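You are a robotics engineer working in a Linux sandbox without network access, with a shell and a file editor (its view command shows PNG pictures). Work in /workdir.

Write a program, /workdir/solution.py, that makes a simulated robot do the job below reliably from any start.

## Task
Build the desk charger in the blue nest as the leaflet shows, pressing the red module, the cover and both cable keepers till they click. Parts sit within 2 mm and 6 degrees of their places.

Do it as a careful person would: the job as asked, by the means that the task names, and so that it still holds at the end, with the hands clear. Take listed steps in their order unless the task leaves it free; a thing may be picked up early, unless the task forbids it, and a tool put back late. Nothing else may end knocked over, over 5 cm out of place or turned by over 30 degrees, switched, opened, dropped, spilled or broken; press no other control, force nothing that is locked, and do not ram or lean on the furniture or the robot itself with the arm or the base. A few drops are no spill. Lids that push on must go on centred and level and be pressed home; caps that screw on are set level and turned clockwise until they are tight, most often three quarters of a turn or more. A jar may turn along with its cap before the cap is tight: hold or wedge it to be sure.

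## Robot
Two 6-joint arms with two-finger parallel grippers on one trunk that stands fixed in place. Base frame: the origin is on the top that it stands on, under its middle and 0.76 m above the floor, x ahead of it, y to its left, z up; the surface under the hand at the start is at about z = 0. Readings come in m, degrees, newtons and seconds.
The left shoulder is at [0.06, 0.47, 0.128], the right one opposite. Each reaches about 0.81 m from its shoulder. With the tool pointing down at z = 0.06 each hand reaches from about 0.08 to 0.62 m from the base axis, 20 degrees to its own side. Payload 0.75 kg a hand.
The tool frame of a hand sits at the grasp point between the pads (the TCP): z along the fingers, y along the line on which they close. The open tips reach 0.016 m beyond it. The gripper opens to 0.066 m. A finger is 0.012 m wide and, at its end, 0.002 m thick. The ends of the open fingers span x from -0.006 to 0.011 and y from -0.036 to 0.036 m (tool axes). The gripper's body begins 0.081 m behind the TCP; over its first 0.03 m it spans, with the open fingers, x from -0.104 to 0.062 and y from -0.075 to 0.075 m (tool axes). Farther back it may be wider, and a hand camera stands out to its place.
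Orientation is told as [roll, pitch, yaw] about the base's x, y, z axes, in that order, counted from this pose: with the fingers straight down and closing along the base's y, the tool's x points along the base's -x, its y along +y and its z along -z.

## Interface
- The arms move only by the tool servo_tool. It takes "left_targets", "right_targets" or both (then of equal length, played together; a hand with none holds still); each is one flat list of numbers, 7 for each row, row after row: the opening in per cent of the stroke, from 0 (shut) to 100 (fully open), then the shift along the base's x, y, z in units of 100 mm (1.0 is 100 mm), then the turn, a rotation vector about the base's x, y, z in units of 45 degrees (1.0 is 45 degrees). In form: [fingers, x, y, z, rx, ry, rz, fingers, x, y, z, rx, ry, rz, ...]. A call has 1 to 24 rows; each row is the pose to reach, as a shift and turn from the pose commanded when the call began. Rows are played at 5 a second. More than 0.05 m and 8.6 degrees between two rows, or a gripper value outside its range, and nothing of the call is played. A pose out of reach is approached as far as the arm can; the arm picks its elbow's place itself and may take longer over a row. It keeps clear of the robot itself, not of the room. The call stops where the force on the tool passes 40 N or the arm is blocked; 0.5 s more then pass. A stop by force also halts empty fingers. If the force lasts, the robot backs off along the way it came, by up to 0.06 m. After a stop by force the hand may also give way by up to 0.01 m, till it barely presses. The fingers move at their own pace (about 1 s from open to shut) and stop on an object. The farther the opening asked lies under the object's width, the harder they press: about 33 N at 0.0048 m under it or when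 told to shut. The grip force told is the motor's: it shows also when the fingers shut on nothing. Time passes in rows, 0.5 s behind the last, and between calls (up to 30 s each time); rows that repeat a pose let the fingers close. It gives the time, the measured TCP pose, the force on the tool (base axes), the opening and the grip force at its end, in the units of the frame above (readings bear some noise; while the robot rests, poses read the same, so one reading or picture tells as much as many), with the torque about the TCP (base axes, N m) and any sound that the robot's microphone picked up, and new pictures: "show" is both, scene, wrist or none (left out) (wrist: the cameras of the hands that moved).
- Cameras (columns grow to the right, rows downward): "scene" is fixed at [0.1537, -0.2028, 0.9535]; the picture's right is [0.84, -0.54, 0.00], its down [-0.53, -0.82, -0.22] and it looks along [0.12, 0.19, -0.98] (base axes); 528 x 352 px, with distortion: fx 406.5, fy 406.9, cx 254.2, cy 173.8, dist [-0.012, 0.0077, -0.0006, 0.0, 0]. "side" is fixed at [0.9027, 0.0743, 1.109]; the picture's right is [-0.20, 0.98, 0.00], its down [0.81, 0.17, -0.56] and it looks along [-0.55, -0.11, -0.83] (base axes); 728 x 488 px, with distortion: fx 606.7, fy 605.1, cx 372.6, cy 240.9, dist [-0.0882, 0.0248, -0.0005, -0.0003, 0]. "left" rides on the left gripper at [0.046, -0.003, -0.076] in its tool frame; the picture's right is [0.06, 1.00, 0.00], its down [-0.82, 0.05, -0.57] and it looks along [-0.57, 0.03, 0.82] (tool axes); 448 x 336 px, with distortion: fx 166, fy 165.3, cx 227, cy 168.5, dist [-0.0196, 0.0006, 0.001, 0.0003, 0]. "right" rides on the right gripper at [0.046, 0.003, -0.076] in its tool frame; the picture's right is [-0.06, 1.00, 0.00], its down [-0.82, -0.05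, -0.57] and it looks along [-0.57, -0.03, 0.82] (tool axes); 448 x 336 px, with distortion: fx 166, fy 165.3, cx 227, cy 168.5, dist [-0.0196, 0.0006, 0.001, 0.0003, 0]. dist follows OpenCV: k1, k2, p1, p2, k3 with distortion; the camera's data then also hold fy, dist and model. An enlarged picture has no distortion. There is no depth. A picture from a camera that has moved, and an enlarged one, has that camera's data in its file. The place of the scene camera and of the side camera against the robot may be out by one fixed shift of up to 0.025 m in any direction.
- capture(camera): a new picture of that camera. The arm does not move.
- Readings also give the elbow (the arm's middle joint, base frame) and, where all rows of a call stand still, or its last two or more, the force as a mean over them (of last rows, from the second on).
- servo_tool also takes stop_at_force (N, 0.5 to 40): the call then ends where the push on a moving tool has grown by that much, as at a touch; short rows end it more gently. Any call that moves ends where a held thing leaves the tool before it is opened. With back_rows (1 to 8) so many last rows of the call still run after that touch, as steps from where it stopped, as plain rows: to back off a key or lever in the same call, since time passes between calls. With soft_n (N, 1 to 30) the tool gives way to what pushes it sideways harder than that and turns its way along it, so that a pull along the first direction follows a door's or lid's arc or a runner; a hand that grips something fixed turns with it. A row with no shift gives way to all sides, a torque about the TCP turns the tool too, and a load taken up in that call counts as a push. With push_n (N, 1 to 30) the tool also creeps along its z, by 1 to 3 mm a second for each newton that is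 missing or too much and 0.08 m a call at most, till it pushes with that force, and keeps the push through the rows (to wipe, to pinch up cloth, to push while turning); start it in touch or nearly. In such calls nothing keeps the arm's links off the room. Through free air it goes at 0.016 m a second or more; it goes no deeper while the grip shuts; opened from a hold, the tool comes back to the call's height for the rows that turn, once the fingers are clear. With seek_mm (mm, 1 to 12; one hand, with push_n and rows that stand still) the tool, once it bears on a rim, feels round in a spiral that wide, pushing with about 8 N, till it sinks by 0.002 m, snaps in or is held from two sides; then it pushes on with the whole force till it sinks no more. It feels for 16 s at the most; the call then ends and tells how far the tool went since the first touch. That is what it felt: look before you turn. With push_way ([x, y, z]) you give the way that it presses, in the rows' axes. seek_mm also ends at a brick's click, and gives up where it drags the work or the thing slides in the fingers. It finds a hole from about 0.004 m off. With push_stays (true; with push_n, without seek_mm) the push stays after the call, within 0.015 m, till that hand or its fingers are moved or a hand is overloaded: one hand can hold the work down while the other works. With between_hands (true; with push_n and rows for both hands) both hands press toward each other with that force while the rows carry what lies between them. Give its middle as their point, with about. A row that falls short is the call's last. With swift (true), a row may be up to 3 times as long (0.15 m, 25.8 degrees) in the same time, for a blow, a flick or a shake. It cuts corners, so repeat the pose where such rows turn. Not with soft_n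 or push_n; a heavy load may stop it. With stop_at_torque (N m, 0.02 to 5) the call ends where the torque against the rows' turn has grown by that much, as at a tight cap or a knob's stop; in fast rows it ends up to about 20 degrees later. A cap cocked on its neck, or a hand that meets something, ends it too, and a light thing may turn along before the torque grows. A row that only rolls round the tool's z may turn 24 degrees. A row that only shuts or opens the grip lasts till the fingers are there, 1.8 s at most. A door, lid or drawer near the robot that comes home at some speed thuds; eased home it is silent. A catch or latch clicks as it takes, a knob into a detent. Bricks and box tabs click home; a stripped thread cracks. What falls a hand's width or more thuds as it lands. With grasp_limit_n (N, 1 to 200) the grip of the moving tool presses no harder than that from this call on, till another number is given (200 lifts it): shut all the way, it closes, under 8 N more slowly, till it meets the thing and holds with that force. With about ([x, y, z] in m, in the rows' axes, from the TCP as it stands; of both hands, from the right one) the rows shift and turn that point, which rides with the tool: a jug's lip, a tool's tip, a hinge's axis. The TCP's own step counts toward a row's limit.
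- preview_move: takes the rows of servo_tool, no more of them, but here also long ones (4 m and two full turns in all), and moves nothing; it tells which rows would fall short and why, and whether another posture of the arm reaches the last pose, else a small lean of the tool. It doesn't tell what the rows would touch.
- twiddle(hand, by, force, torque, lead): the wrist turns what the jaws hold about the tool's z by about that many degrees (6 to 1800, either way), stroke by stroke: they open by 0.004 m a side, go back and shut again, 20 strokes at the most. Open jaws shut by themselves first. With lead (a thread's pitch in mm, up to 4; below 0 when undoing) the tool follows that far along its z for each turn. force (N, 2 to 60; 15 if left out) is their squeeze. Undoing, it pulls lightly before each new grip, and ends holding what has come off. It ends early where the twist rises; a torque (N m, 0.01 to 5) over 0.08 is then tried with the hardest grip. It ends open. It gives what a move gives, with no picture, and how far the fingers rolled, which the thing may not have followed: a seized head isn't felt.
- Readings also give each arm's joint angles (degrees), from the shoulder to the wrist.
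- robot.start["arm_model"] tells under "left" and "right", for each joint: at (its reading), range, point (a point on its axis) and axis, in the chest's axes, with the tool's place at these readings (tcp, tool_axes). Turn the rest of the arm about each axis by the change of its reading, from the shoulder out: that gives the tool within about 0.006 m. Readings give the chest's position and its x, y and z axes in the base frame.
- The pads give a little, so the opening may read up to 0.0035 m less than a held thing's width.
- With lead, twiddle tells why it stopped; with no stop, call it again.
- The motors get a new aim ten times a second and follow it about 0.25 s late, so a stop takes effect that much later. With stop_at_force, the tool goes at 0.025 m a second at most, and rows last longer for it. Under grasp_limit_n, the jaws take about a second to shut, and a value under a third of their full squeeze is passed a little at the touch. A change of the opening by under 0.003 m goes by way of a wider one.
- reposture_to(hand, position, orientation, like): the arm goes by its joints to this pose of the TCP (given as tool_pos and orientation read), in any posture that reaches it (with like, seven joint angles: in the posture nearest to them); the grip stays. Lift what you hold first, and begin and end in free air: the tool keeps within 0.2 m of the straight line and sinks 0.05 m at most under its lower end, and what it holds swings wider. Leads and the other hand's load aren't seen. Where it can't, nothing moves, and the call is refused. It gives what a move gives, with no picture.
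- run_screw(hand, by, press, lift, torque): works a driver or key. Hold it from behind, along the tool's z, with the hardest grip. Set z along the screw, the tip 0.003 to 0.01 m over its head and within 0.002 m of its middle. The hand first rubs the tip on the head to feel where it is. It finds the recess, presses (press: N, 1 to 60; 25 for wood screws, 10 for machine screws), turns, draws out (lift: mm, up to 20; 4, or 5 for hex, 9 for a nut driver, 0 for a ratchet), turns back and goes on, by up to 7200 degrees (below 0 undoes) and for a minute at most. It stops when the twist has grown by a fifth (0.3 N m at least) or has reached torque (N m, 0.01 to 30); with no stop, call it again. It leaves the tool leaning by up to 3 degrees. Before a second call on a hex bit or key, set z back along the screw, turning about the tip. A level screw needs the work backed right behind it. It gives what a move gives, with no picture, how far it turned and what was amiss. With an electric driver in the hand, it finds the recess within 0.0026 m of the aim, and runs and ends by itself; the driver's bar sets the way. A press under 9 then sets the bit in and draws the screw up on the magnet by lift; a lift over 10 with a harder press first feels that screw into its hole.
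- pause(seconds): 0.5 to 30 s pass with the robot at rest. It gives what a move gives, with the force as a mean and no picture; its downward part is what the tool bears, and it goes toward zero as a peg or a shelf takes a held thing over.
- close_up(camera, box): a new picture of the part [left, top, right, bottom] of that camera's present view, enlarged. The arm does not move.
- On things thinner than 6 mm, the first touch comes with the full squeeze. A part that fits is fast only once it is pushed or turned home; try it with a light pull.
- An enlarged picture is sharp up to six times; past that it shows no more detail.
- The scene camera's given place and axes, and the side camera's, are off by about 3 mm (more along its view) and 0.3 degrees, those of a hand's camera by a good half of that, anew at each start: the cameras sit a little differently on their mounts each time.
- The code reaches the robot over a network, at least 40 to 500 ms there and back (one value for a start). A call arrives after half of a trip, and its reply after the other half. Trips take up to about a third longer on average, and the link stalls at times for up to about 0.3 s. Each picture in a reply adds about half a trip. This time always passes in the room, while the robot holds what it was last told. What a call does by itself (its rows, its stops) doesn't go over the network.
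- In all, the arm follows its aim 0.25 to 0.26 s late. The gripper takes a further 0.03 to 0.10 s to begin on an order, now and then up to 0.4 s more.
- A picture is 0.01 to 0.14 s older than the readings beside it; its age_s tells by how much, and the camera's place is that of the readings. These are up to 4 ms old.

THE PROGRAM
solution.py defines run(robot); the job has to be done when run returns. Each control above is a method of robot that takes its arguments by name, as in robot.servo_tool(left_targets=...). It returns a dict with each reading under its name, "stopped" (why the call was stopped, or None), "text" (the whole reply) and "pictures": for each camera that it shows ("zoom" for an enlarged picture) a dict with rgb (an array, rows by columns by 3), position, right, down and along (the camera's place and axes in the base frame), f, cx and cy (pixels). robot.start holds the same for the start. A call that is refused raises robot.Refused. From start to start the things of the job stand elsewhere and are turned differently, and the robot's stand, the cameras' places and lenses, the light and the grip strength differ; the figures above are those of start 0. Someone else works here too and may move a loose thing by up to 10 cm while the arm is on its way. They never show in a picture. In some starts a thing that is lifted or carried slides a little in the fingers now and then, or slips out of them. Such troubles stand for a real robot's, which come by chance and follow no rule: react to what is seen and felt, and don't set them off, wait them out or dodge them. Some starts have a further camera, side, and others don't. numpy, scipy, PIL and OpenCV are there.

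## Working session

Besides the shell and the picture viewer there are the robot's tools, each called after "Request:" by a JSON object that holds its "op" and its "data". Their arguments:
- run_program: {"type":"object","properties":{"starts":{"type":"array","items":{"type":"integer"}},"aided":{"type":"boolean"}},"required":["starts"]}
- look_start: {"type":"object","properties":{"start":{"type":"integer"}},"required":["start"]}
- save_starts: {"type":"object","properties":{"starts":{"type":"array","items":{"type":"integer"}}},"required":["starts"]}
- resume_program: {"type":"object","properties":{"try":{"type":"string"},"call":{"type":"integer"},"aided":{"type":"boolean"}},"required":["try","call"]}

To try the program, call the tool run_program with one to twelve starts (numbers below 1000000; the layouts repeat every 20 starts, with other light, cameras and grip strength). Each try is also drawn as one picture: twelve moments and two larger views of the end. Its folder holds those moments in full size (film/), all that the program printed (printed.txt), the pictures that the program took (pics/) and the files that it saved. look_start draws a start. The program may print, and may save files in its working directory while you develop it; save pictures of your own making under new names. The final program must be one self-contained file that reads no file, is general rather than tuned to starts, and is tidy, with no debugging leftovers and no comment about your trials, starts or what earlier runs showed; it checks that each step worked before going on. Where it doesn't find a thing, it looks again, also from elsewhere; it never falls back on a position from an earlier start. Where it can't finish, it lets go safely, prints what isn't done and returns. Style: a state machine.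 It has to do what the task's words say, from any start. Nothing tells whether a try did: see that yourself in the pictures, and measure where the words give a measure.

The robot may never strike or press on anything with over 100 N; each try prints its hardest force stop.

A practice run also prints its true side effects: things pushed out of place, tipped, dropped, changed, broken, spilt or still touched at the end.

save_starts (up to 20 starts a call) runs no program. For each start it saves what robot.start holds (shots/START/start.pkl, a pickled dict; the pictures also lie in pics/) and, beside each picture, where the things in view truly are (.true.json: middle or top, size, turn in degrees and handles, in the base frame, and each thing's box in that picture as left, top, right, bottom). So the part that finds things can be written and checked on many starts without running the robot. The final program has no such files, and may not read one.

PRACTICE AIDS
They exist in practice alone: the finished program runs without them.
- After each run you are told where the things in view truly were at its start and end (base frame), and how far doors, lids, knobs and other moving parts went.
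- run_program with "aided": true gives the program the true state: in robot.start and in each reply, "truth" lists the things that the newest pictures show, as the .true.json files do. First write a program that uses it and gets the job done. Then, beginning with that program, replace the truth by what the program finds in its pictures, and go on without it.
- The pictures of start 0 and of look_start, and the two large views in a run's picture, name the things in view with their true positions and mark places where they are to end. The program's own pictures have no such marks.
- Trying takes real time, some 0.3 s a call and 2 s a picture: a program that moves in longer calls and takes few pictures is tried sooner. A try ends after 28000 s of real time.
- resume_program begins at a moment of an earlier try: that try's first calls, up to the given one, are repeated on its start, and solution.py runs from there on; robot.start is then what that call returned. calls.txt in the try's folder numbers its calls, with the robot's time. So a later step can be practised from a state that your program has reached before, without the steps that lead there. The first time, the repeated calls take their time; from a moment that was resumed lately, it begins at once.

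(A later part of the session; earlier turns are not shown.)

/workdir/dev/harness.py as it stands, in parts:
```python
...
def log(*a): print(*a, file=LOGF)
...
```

```bash
cd /workdir; cat > dev/lg.sh <<'E'
#!/bin/bash
# lg.sh run from_call lines
awk -v n=$2 '/^STATE/ && $2>=n {c=1} c' /workdir/runs/$1/log.txt | grep -v "^left\|^right\|^chest" | sed -E 's/ +/ /g; s/\[ /[/g; s/ \]/]/g' | cut -c1-${4:-130} | head -${3:-40}
E
chmod +x dev/lg.sh; grep -h "SOUND" runs/016*/log.txt | head; grep "STATE.*\(insert\|module\|cover\)" runs/016_start9/log.txt | cut -c1-60 | paste - - ; n=$(grep "STATE.*module insert" runs/016_start9/log.txt | cut -d' ' -f2); dev/lg.sh 016_start9 $n 32; echo; tail -12 runs/016_start9/log.txt | cut -c1-130; echo; tail -22 runs/016_start2/log.txt | cut -c1-200
```

```text
   SOUND 233 {'heard': 'snap'}
STATE 39 lower housing insert t=75 real=82	STATE 86 main board insert t=166 real=194
STATE 119 light guide insert t=227 real=267	STATE 155 cooling block insert t=300 real=331
STATE 179 red module find t=341 real=383	STATE 186 red module choose t=359 real=401
STATE 186 red module pick t=359 real=402	STATE 195 red module carry t=379 real=424
STATE 198 red module put_down t=390 real=439	STATE 204 red module find t=400 real=451
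STATE 210 red module choose t=419 real=472	STATE 210 red module pick t=419 real=473
STATE 221 red module carry t=439 real=495	STATE 223 red module align t=448 real=508
STATE 227 red module insert t=452 real=517	STATE 237 red module press t=470 real=543
STATE 249 red module check t=496 real=578	STATE 272 mains inlet insert t=542 real=638
STATE 312 orange port block insert t=623 real=741	STATE 345 blue port block insert t=684 real=792
STATE 359 top cover find t=710 real=814	STATE 363 top cover choose t=717 real=819
STATE 363 top cover pick t=717 real=819	STATE 376 top cover carry t=740 real=842
STATE 377 top cover align t=744 real=846	STATE 379 top cover recover t=746 real=850
STATE 227 red module insert t=452 real=517
 mv 228 r free to [189.93 18.65 59.53] miss [1.4 -0.3 0.27] F [1.2 3. 0.7] w 25.0
 mv 229 r free to [187.48 18.42 57.61] miss [-1.05 -0.54 -1.65] F [-1. -2.6 -2.4] w 25.0
 mv 230 r free to [189.61 19.08 60.05] miss [1.09 0.13 0.78] F [-0.5 0.2 -0.2] w 25.0
 mv 231 r free to [186.28 19.98 60.51] miss [-2.25 1.02 1.24] F [-0.7 2.4 -2.5] w 25.0
 mv 232 r cont to [189.21 19.52 55.12] miss [0.68 0.57 2.36] F [-1.6 -2. -0.7] w 25.0
 misfit [-0.5 0.85 2.87 -0.05 0.03 -0.52]
 misfit [-0.5 0.85 2.87 -0.05 0.03 -0.52]
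 SOUND 233 {'heard': 'snap'}
 mv 233 r cont to [187.76 19.06 52.41] miss [-0.77 0.11 2.15] F [-0.7 4. -0.7] w 25.0
 track 0234 BOARD OK sup [0.62 0.63] inn [0.02 0.13 2.32 1.31 0.53 0.01] z 6.5
 track 0234 HOUSING OK sup [0.86 0.86] inn [-0.03 -0.52 -0.22 0.12 0.6 0.03] z 3.3
 track 0234 NEST OK sup [0.71 0.7] inn [-0.08 -0.1 -0.42 -0.64 -0.3 -0.05] z 3.2
 track 0234 MODULE OK sup [0.61 0.62] inn [-0.37 -1.14 1.55 -1.42 2.08 0.94] z 2.9
 misfit [0.99 0.1 0.63 -0.35 -0.13 0.39]
 mv 236 r cont to [187.57 17.61 64.7] miss [-0.82 -0.94 1.4] F [-1.9 -3.8 0.2] w 31.0
 mv 237 r free to [186.07 17.47 81.22] miss [-1.49 -0.15 0.53] F [-0.1 3.4 -0.6] w 31.0
STATE 237 red module press t=470 real=543
 track 0238 MODULE OK sup [0.72 0.73] inn [-0.3 0.36 -1.33 -0.18 -0.49 0.17] z 1.3
 mv 239 r free to [192.57 31.55 82.15] miss [2.59 -2.43 3.73] F [-3.4 -13.5 -2.6] w 0.1
 mv 240 r free to [191.16 35.83 68.28] miss [1.18 1.84 1.85] F [0.9 5.1 -0.1] w 0.1
 mv 241 r free to [191.12 34.07 66.9] miss [1.15 0.08 0.48] F [1. 2.8 -1.1] w 0.1
 mv 242 r free to [190.64 34.68 66.93] miss [0.67 0.7 0.51] F [1.5 6. -0.1] w 0.1
 mv 243 r free to [190.16 35. 66.66] miss [0.18 1.01 0.24] F [2.4 6.6 1.] w 0.1
 mv 244 r cont to [190.91 36.1 62.84] miss [0.94 2.11 4.41] F [-0.4 -2.2 1.9] w 0.1
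>> press 5 [0.9 2.1 -0.6] [-0.4 -2.2 1.9] None []
 mv 245 r cont to [190.87 37.08 62.83] miss [0.89 3.1 9.41] F [0.9 5.4 7.6] w 0.1
>> press 10 [0.9 3.1 -0.6] [0.9 5.4 7.6] None []
 mv 246 r cont to [190.89 37.29 62.95] miss [0.91 3.3 14.52] F [-2.3 -4.7 8.9] w 0.1
>> press 15 [0.9 3.3 -0.5] [-2.3 -4.7 8.9] None []
 mv 247 r cont to [190.85 36.97 62.83] miss [0.87 2.98 19.4] F [-1.3 -10.8 9.1] w 0.1
>> press 20 [0.9 3. -0.6] [-1.3 -10.8 9.1] None []

     mv 374 l cont to [458.57  55.07  45.15] miss [ 0.83 -0.84  0.21] F [ 1.8 -2.6 -1.5] w 57.7
     mv 375 l free to [459.43  54.62  64.55] miss [ 0.85 -0.46 -2.6 ] F [ 14.2 -14.7   1.2] w 57.7
   track 0376 COVER OK sup [0.91 0.91] inn [-0.38 -0.85  0.26 -0.03  0.93  0.15] z 2.5
STATE 376 top cover carry t=740 real=842
     mv 377 l free to [183.93  45.1   87.33] miss [-0.3   0.9   2.26] F [-1.6  4.5 -1.9] w 57.7
STATE 377 top cover align t=744 real=846
     mv 378 l free to [184.69  43.62  75.62] miss [ 0.46 -0.58 -1.45] F [ 0.9 -6.4 -2.1] w 57.7
   track 0379 HOUSING NO sup [0. 0.] inn [0. 0. 0. 0. 0. 0.] z -1.0
   track 0379 NEST OK sup [0.95 0.95] inn [-0.36 -0.4  -0.78  0.43  0.04  0.23] z 1.8
>> top cover: its place is not where it was
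STATE 379 top cover recover t=746 real=850
>> END done 8 calls 379 t=746 real=850 cpu=48

   track 0017 NEST OK sup [0.75] inn [ 0.39 -0.68  0.74 -0.15 -0.1   0.13] z -1.0
     mv 18 l free to [343.59 -27.82 184.74] miss [0.39 1.09 1.01] F [ 3.9 -8.2  3.2] w 65.8
   track 0019 TRAY OK sup [0.94] inn [ 0.82 -6.9   1.93 -0.4  -0.32 -0.6 ] z -1.0
     mv 20 l free to [398.39  95.26 114.2 ] miss [ 2.54 -0.75 -3.07] F [ 6.6 -8.1  0. ] w 65.8
     mv 22 l free to [386.89 157.    95.27] miss [-0.51 -0.21 -1.06] F [ 1.8 -1.2  0. ] w 65.8
   adopt 0023 HOUSING [420.16 102.35  20.79] yaw -104.5 tilt 0.6
STATE 23 lower housing choose t=43 real=31
   plan 0.00 left w 58 final lean 1/0 tip [-0.  0. 10.] goal [192.7  -16.91  16.33]
STATE 23 lower housing pick t=43 real=31
     mv 25 l free to [418.   100.45  69.63] miss [-1.83  0.    0.64] F [ 0.5 -0.6 -0.5] w 65.8
   track 0026 HOUSING OK sup [0.78 0.76] inn [ 1.84  1.16  0.64  0.71 -0.18  0.35] z 2.8
     mv 27 l free to [419.93 100.58  52.7 ] miss [-0.18  0.3  -0.58] F [-0.5  1.1 -1.2] w 65.8
     mv 28 l free to [418.94  99.63  36.89] miss [-1.23 -0.63 -0.39] F [ 0.1 -1.1 -1.6] w 65.8
     mv 29 l free to [420.55 100.21  36.75] miss [ 0.38 -0.05 -0.53] F [ 7.8 -9.1 -0.4] w 65.8
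     mv 31 l cont to [419.58 101.12  48.89] miss [-0.19  0.1  -0.25] F [-1.   0.4 -2. ] w 57.4
     mv 32 l free to [418.97 101.66  71.04] miss [-0.61  0.55  0.16] F [ 3.3 -3.7 -0.8] w 57.4
   track 0033 HOUSING OK sup [0.73 0.73] inn [-0.28 -0.56  0.98  0.35  0.03  0.27] z 2.8
STATE 33 lower housing carry t=60 real=53
   STOPPED 34 stopped in row 8 (left hand): the held thing left the tool; the commanded pose is now the measured one
>> lower housing: the left hand met something on its way
STATE 34 lower housing recover t=63 real=57
>> END done 0 calls 34 t=63 real=57 cpu=5
```

```bash
cd /workdir; n=$(grep "STATE.*module align" runs/016_start3/log.txt | cut -d' ' -f2); dev/lg.sh 016_start3 $n 90 | grep -v "NEST\|HOUSING\| free "; echo;  n=$(grep "STATE.*align" runs/016_start7/log.txt | cut -d' ' -f2); dev/lg.sh 016_start7 $n 70 | grep -v " free "
```

```text
STATE 214 red module align t=376 real=438
 track 0216 BOARD OK sup [0.69 0.69] inn [-0.03 0.38 0.43 -0.15 0.38 0.15] z 1.2
 track 0216 MODULE OK sup [0.49 0.46] inn [0.35 -0.79 -0.63 -1.62 1.17 -0.57] z 6.2
 track 0218 BOARD OK sup [0.7 0.7] inn [0.87 0.07 0.39 -0.07 -0.03 0.06] z 2.6
 track 0218 MODULE OK sup [0.56 0.5] inn [0.12 0.03 0.49 0.82 0.45 0.3] z 1.0
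STATE 218 red module insert t=380 real=445
 mv 223 r cont to [175.98 -93.94 63.92] miss [-0.78 1.56 2.81] F [-0.8 -1.9 1.3] w 25.2
 misfit [1.23 -1.39 3.32 -0.46 0.08 -0.04]
 misfit [1.23 -1.39 3.32 -0.46 0.08 -0.04]
 track 0224 BOARD OK sup [0.68 0.68] inn [0.08 0.26 0.31 0.03 0.02 0.05] z 1.8
 track 0224 MODULE OK sup [0.58 0.52] inn [-0.34 -0.16 1.39 -0.38 0.73 0.39] z 5.0
 misfit [2.23 -1.79 4.28 -0.04 -0.55 0.22]
 mv 225 r cont to [178.28 -95.5 66.65] miss [1.61 -0.03 0.24] F [2.3 4.1 -0.8] w 25.2
 mv 228 r cont to [176.5 -94.7 63.36] miss [-0.17 0.77 3.45] F [-0.7 -3.1 2.5] w 25.2
 misfit [0.52 -0.81 3.94 -0.33 -0.22 0.04]
 misfit [0.52 -0.81 3.94 -0.33 -0.22 0.04]
 track 0229 BOARD OK sup [0.68 0.68] inn [0.36 0.33 0.15 0.06 0.01 0.01] z 2.8
 track 0229 MODULE OK sup [0.6 0.56] inn [0.68 -0.95 0.62 -2.78 -1.21 0.85] z 3.2
 misfit [1.01 -1.31 3.99 0.76 0.86 0.38]
 mv 230 r cont to [176.67 -94.27 64.9] miss [-0.11 1.43 -1.34] F [3.9 8.5 -0.7] w 25.2
 mv 234 r cont to [177.39 -94.09 63.18] miss [0.61 1.61 3.44] F [0.3 -1.1 2.2] w 25.2
 misfit [-0.07 -1.9 3.95 -0.43 0.14 0.01]
 STOPPED 235 stopped in row 3 (right hand): it sank and bears again, or is held from two sides; the commanded pose is now the meas
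>> ['the right tool went since the first touch: [0.0013, -0.0026, -0.0049]'] clock: 414.1
 misfit [-1.75 -2.42 -1.56 -2.06 0.03 -0.02]
 mv 236 r cont to [176.9 -92.58 64.47] miss [0.12 3.12 7.24] F [-2.2 -6.3 -1.6] w 25.4
 track 0237 BOARD OK sup [0.69 0.69] inn [-0.14 0.11 0.48 0.1 0.04 0.2] z 2.3
 track 0237 MODULE OK sup [0.27 0.57] inn [-1.22 0.39 4.7 2.31 2.91 0.77] z 18.3
 misfit [2.42 -3.42 9.32 -1.98 -3.61 0.57]
 mv 238 r cont to [177.07 -89.39 68.15] miss [0.42 5.6 6.23] F [1.4 4. 0.1] w 25.4
 mv 242 r cont to [177.46 -93.9 57.98] miss [0.82 1.09 2.56] F [-0.8 -0.7 -0.8] w 25.4
 misfit [-0.41 -1.43 3.06 -0.37 0.04 0.04]
 misfit [-0.41 -1.43 3.06 -0.37 0.04 0.04]
 mv 243 r cont to [177.57 -93.01 57.77] miss [0.93 1.99 4.85] F [1. 3.4 1.4] w 25.4
 track 0244 BOARD OK sup [0.68 0.68] inn [-0.01 0.59 0.55 0.13 0.24 0.34] z 3.0
 track 0244 MODULE OK sup [0.57 0.57] inn [0.79 0.23 2.19 3.06 -0.3 -1.32] z 2.7
 misfit [0.1 -2.63 3.39 -1.71 -0.3 -0.61]
>> red module: it does not go in
STATE 244 red module recover t=426 real=530
>> END done 4 calls 244 t=426 real=530 cpu=34

STATE 37 lower housing align t=74 real=78
 track 0039 NEST OK sup [0.8 0.8] inn [0.29 -0.76 0.05 -0.11 1.13 0.24] z 3.1
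 track 0039 HOUSING OK sup [0.67 0.68] inn [-0.18 0.11 -3.85 0.14 0.23 -0.08] z 14.8
 track 0041 NEST OK sup [0.83 0.83] inn [-0.35 -0.4 -0.1 0.07 -0.02 -0.37] z 2.8
 track 0041 HOUSING OK sup [0.71 0.71] inn [0.14 -0.22 -0.6 -0.35 -0.23 -0.14] z 2.2
STATE 41 lower housing insert t=77 real=86
 mv 46 l cont to [177.39 -128.55 49.76] miss [0.56 0.58 2.18] F [-2.6 12.2 -1.2] w 57.3
 misfit [-0.46 0.69 2.78 0.01 0.11 0.12]
 misfit [-0.46 0.69 2.78 0.01 0.11 0.12]
 mv 47 l cont to [177.67 -129.37 49.44] miss [0.83 -0.24 4.46] F [0.1 4.4 2.2] w 57.3
 track 0048 NEST OK sup [0.86 0.87] inn [-0.56 2.28 -0.03 -0.19 0.16 -0.08] z 3.6
 track 0048 HOUSING OK sup [0.73 0.73] inn [0.3 -0.66 -0.23 -1.7 -0.59 -0.] z 5.8
 misfit [0.75 -0.13 2.63 0.08 -2.06 0.09]
 mv 49 l cont to [177.12 -130.19 52.79] miss [0.2 -0.61 -1.56] F [3.3 -18. 0.3] w 57.3
 mv 53 l cont to [177.44 -130.93 50.24] miss [0.52 -1.35 2.39] F [-2. 5.5 -1.5] w 57.3
 misfit [1.63 0.18 3. 0.07 -0.53 -0.02]
 misfit [1.63 0.18 3. 0.07 -0.53 -0.02]
 mv 54 l cont to [177.89 -131.95 50.09] miss [0.97 -2.38 4.84] F [4.5 -18.9 4.6] w 57.3
 track 0055 NEST OK sup [0.88 0.88] inn [0.2 -0.81 0.38 -0.42 0.03 -0.06] z 3.0
 track 0055 HOUSING OK sup [0.74 0.73] inn [0.22 -0.52 0.08 -1.63 -0.58 -0.04] z 4.9
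 misfit [2.67 -0.54 2.79 0.14 -2.45 -0.05]
 mv 56 l cont to [176.24 -128.91 56.66] miss [-0.8 1.08 2.35] F [-4.7 19.5 -2.4] w 57.3
 mv 58 l cont to [177.54 -130.37 49.25] miss [0.5 -0.38 1.44] F [1.8 -5.9 0.8] w 57.3
 misfit [0.63 0.41 2.05 0.07 -0.37 -0.01]
 misfit [0.63 0.41 2.05 0.07 -0.37 -0.01]
 mv 59 l cont to [177.53 -130.47 49.24] miss [0.49 -0.48 4.03] F [4. -18.6 6.4] w 57.3
 track 0060 NEST OK sup [0.87 0.87] inn [-1.03 3.71 0.02 -0.1 0.2 -0.05] z 7.0
 track 0060 HOUSING OK sup [0.74 0.74] inn [0.12 -0.34 0.11 -1.25 -0.3 0.05] z 3.5
 misfit [3.28 -0.44 2.39 -0.03 -1.22 0.07]
 mv 61 l cont to [177.01 -127.55 54.95] miss [0.66 0.06 0.69] F [-0.9 8. -1.] w 57.3
 mv 65 l cont to [177.7 -129. 50.96] miss [1.35 -1.39 3.2] F [-2.1 14.7 -1.6] w 57.3
 misfit [1.93 0.98 3.81 0.07 -0.69 0.]
>> ['the left tool went since the first touch: [-0.0004, -0.0019, -0.0046]'] clock: 134.5
 misfit [5.15 0.66 -2.82 1.31 -0.49 1.13]
 mv 67 l cont to [177.92 -130.74 45.32] miss [1.57 -3.13 0.16] F [0.3 9.7 -4.2] w 57.4
 track 0068 NEST OK sup [0.87 0.87] inn [-1.04 3.38 0.11 -0.06 0.21 -0.03] z 7.9
 track 0068 HOUSING OK sup [0.72 0.73] inn [-0.47 1.27 2.88 -0.16 0.52 -0.71] z 10.5
 misfit [5.08 -0.35 2.04 -0.48 -1.08 -0.09]
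>> lower housing: it does not go in
STATE 68 lower housing recover t=136 real=182
>> END done 0 calls 68 t=136 real=182 cpu=7
```

```bash
cd /workdir; ls; wc -l src/*.py dev/*.py; cat src/a_geom.py src/b_model.py
```

```text
dev
pics
runs
shots
solution.py
src
start0
   100 src/a_geom.py
   185 src/b_model.py
   142 src/c_parts.py
   187 src/d_fit.py
   107 src/e_find.py
   178 src/f_arm.py
   157 src/g_belief.py
   251 src/h_plan.py
   216 src/j_bench.py
   239 src/k_job.py
    78 dev/base0.py
    45 dev/cad.py
    45 dev/cad_bak1.py
    38 dev/cal.py
    13 dev/data7.py
     9 dev/e1.py
    76 dev/e2.py
    36 dev/e3.py
    38 dev/e4.py
    25 dev/e5.py
    38 dev/e6.py
    29 dev/e7.py
   160 dev/harness.py
    48 dev/lab.py
    11 dev/mk.py
    13 dev/mont.py
    33 dev/t3.py
     8 dev/t6.py
     5 dev/t7.py
    20 dev/t_plan.py
    12 dev/t_rec.py
    68 dev/tune.py
  2610 total
"""Builds the desk charger in the blue nest.

Lengths are in mm and angles in degrees unless said otherwise; a pose is a 4x4 matrix.
"""
import collections
import functools
import itertools

import cv2
import numpy as np
from scipy.spatial import ConvexHull
from scipy.spatial.transform import Rotation

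cv2.setNumThreads(1)

# ---------------------------------------------------------------- poses

X, Y, Z = np.eye(3)
DOWN = np.diag([-1.0, 1.0, -1.0])


def unit(v):
    return v / (np.linalg.norm(v, axis=-1, keepdims=True) + 1e-12)


def rot(vector):
    return cv2.Rodrigues(np.radians(np.array(vector, float)))[0]


def rotvec(R):
    return Rotation.from_matrix(R).as_rotvec(degrees=True)


def angle(R):
    return float(np.degrees(np.arccos(np.clip((np.trace(R[:3, :3]) - 1) / 2, -1, 1))))


def spin(axis, degrees):
    """The rotations about one axis by an array of angles."""
    cross = np.cross(axis, -np.eye(3))
    a = np.radians(degrees)[..., None, None]
    return np.eye(3) + np.sin(a) * cross + (1 - np.cos(a)) * (cross @ cross)


def pose(R=np.eye(3), p=(0, 0, 0)):
    T = np.zeros(max(np.shape(R)[:-2], np.shape(p)[:-1], key=len) + (4, 4))
    T[..., :3, :3], T[..., :3, 3], T[..., 3, 3] = R, p, 1
    return T


def shift(x, y, z):
    return pose(p=(x, y, z))


def turn(axis, degrees):
    return pose(rot(np.asarray(axis, float) * degrees))


def inv(T):
    return pose(T[:3, :3].T, -T[:3, :3].T @ T[:3, 3])


def apply(T, points):
    return np.asarray(points, float) @ T[:3, :3].T + T[:3, 3]


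def nudged(T, step):
    """T shifted by step[:3] and turned about its origin by step[3:], in the outer frame's axes."""
    return pose(rot(step[3:]) @ T[:3, :3], T[:3, 3] + step[:3])


def gap(A, B):
    """The step that nudges B onto A."""
    return np.r_[A[:3, 3] - B[:3, 3], rotvec(A[:3, :3] @ B[:3, :3].T)]


def lever(arm):
    """Turns a step about one point into the same motion told about a point that far from it."""
    M = np.eye(6)
    M[:3, 3:] = np.radians(np.cross(np.eye(3), arm).T)
    return M


def both(R):
    return np.kron(np.eye(2), R[:3, :3])


def aligning(a, b):
    """The least rotation that takes direction a to direction b."""
    axis = np.cross(a, b)
    size = np.linalg.norm(axis)
    return rot((axis / size if size > 1e-9 else unit(np.cross(a, X + 2 * Y))) * np.degrees(np.arctan2(size, a @ b)))


def yaw_of(T):
    return float(np.degrees(np.arctan2(T[1, 0], T[0, 0])))


def tilt_of(T):
    return float(np.degrees(np.arccos(np.clip(T[2, 2], -1, 1))))


# ---------------------------------------------------------------- solid models

class Solid:
    """A convex body. Without a colour it is a cut; with paint it only colours what is there."""

    def __init__(self, points, colour, fillet=0.0, paint=False):
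        self.points, self.colour, self.fillet, self.paint = np.array(points, float), colour, fillet, paint

    def prepare(self):
        hull = ConvexHull(self.points)
        _, first, face = np.unique(np.round(hull.equations, 3) + 0.0, axis=0, return_index=True, return_inverse=True)
        self.planes, face = hull.equations[first], face.ravel()
        self.low, self.high = self.points.min(0), self.points.max(0)
        self.triangles = [(corners, face[i]) for i, corners in enumerate(hull.simplices)]
        self.edges = [(*np.delete(corners, k), face[i], face[j])
                      for i, corners in enumerate(hull.simplices)
                      for k, j in enumerate(hull.neighbors[i]) if face[i] < face[j]]

    def holds(self, points):
        near = np.flatnonzero(((points >= self.low - 1e-6) & (points <= self.high + 1e-6)).all(1))
        return near[(points[near] @ self.planes[:, :3].T + self.planes[:, 3] <= 1e-6).all(1)]


def outline(u, v, radius=0.0, steps=4):
    """The corners of a rectangle with rounded corners; a number for u or v is a half width."""
    (u0, u1), (v0, v1) = [(-s, s) if np.isscalar(s) else sorted(s) for s in (u, v)]
    if not radius:
        return np.array([(u1, v1), (u0, v1), (u0, v0), (u1, v0)])
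    centres = [(u1 - radius, v1 - radius), (u0 + radius, v1 - radius), (u0 + radius, v0 + radius), (u1 - radius, v0 + radius)]
    return np.array([np.add(c, radius * np.array([np.cos(a), np.sin(a)]))
                     for k, c in enumerate(centres) for a in np.pi / 2 * (k + np.linspace(0, 1, steps + 1))])


def circle(u, v, radius, steps=20):
    a = np.linspace(0, 2 * np.pi, steps, endpoint=False)
    return np.c_[u + radius * np.cos(a), v + radius * np.sin(a)]


def loft(layers, colour, axis=2, **options):
    """The solid through (outline, height) layers stacked along an axis."""
    return Solid(np.vstack([np.insert(shape, axis, height, axis=1) for shape, height in layers]), colour, **options)


def box(x, y, z, colour, radius=0.0, **options):
    return loft([(outline(x, y, radius), h) for h in ((-z, z) if np.isscalar(z) else z)], colour, **options)


def lathe(x, y, profile, colour, steps=20, **options):
    return loft([(circle(x, y, r, steps), h) for r, h in profile], colour, **options)


class Model:
    """Solids laid over one another in order, with samples of the edges and faces that result."""

    RING = np.radians(np.arange(2.5, 360, 5))

    def __init__(self, solids, spacing, cell):
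        self.solids, self.cell = solids, cell
        for solid in solids:
            solid.prepare()
        self.colours = sorted({s.colour for s in solids if s.colour})
        corners = np.vstack([s.points for s in solids if s.colour and not s.paint])
        self.hull = corners[ConvexHull(corners).vertices]
        self.low, self.high = corners.min(0), corners.max(0)
        self.size = float(np.linalg.norm(self.high - self.low))
        self.middle = (self.low + self.high) / 2
        self.sample_edges(spacing)
        self.sample_faces(spacing * 1.5)
        self.fill_grid()

    def material(self, points):
        """The index of each point's colour, or -1 in the air."""
        found = np.full(len(points), -1, np.int8)
        for solid in self.solids:
            inside = solid.holds(points)
            if solid.paint:
                inside = inside[found[inside] >= 0]
            found[inside] = self.colours.index(solid.colour) if solid.colour else -1
        return found

    def sample_edges(self, spacing):
        rows = []
        for s, solid in enumerate(self.solids):
            for a, b, f, g in solid.edges:
                length = np.linalg.norm(solid.points[a] - solid.points[b])
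                count = max(1, round(length / spacing))
                if length > 0.15:
                    rows += [(*(solid.points[a] * (1 - t) + solid.points[b] * t), *(solid.points[b] - solid.points[a]) / length,
                              *solid.planes[f, :3], *solid.planes[g, :3], length / count, solid.fillet, s, a, b, t)
                             for t in (np.arange(count) + 0.5) / count]
        rows = np.array(rows)
        point, along, u = rows[:, 0:3], rows[:, 3:6], rows[:, 6:9]
        v = np.cross(along, u)

        def around(a):
            return np.cos(a)[..., None] * u[:, None] + np.sin(a)[..., None] * v[:, None]

        ring = self.material((point[:, None] + 0.12 * around(self.RING[None])).reshape(-1, 3)).reshape(len(rows), -1)
        air = ring < 0
        begins, ends = air & ~np.roll(air, 1, 1), air & ~np.roll(air, -1, 1)
        first, last, each = begins.argmax(1), ends.argmax(1), np.arange(len(rows))
        sides = np.c_[ring[each, first - 1], ring[each, (last + 1) % len(self.RING)]]
        bend = air.sum(1) * 5 - 180
        normals = around(np.c_[self.RING[first] + np.radians(87.5), self.RING[last] - np.radians(87.5)])
        crease = (np.abs(bend) > 33) | (sides[:, 0] != sides[:, 1])
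        keep = (begins.sum(1) == 1) & (crease | (bend > 7))
        _, once = np.unique(np.round(point[keep] / 0.1), axis=0, return_index=True)
        keep = np.flatnonzero(keep)[np.sort(once)]
        self.point, self.along, self.normals = point[keep], along[keep], normals[keep]
        self.crease, self.convex, self.sides = crease[keep], bend[keep] > 7, sides[keep]
        self.length = rows[keep, 12]
        self.fillet = rows[keep, 13] * (bend[keep] > 33)
        self.origin = rows[keep, 14:]

    def sample_faces(self, spacing):
        points, normals, faces = [], [], []
        for s, solid in enumerate(self.solids):
            for corners, face in solid.triangles if not solid.paint else ():
                a, b, c = solid.points[corners]
                k = np.arange(int(np.linalg.norm(np.cross(b - a, c - a)) / 2 / spacing ** 2 + 0.7))
                uv = (0.5 + np.outer(k + 1, (0.7548776662, 0.5698402910))) % 1
                uv[uv.sum(1) > 1] = 1 - uv[uv.sum(1) > 1]
                points.append(a + uv @ [b - a, c - a])
                normals.append(np.tile(solid.planes[face, :3] * (1 if solid.colour else -1), (len(k), 1)))
                faces.append(np.full(len(k), s * 1000 + face))
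        points, normals, faces = np.vstack(points), np.vstack(normals), np.concatenate(faces)
        inner = self.material(points - 0.05 * normals)
        keep = (inner >= 0) & (self.material(points + 0.05 * normals) < 0)
        self.skin, self.skin_normal, self.skin_colour = points[keep], normals[keep], inner[keep]

    def fill_grid(self):
        shape = np.ceil((self.high - self.low) / self.cell).astype(int) + 2
        self.corner = self.low - self.cell
        self.grid = np.zeros(shape, bool)
        for solid in self.solids:
            if solid.paint:
                continue
            low = np.clip(((solid.low - self.corner) / self.cell).astype(int), 0, shape - 1)
            high = np.clip(((solid.high - self.corner) / self.cell).astype(int) + 1, 1, shape)
            cells = np.stack(np.mgrid[low[0]:high[0], low[1]:high[1], low[2]:high[2]], -1).reshape(-1, 3)
            for chunk in np.array_split(cells, len(cells) // 50000 + 1):
                self.grid[tuple(chunk[solid.holds(self.corner + (chunk + 0.5) * self.cell)].T)] = bool(solid.colour)

    def filled(self, points):
        cells = ((points - self.corner) / self.cell).astype(np.int32)
        np.clip(cells, 0, np.array(self.grid.shape) - 1, out=cells)
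        return self.grid[cells[..., 0], cells[..., 1], cells[..., 2]]

    def hides(self, points, eye):
        """Whether the model lies between each point and the eye, both in the model's frame."""
        ray = unit(eye - points) + 1e-9
        a, b = (self.low - points) / ray, (self.high - points) / ray
        enter = np.maximum(np.minimum(a, b).max(1), 1.5 * self.cell)
        leave = np.minimum(np.maximum(a, b).min(1), np.linalg.norm(eye - points, axis=1))
        hit = np.zeros(len(points), bool)
        through = np.flatnonzero(leave > enter)
        if len(through):
            span = (leave - enter)[through]
            steps = np.linspace(0, 1, int(np.clip(span.max() / (2 * self.cell), 4, 60)), dtype=np.float32)
            reach = (enter[through, None] + span[:, None] * steps).astype(np.float32)
            path = points[through, None].astype(np.float32) + reach[..., None] * ray[through, None].astype(np.float32)
            hit[through] = self.filled(path).any(1)
        return hit

    def edges_seen(self, eye):
        """The indices of the edge samples that show from the eye, their places, and which are outlines."""
        ray = unit(eye - self.point)
        facing = np.einsum('nkj,nj->nk', self.normals, ray)
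        rim = self.convex & ((facing > 0).sum(1) == 1)
        seen = np.flatnonzero(rim | (self.crease & (facing > 0).all(1)))
        normals, ray, rim = self.normals[seen], ray[seen], rim[seen]
        middle = unit(normals.sum(1))
        grazing = unit(np.cross(self.along[seen], ray))
        grazing *= np.sign((grazing * middle).sum(1))[:, None]
        outward = np.where(rim[:, None], grazing, middle)
        depth = 1 / np.maximum((middle * normals[:, 0]).sum(1), 0.3)
        points = self.point[seen] + self.fillet[seen, None] * (outward - middle * depth[:, None])
        clear = ~self.hides(self.point[seen] + self.cell * outward, eye)
        return seen[clear], points[clear], rim[clear], outward[clear]

    def faces_seen(self, eye):
        seen = np.flatnonzero((self.skin_normal * unit(eye - self.skin)).sum(1) > 0.2)
        return seen[~self.hides(self.skin[seen] + self.cell * self.skin_normal[seen], eye)]
```

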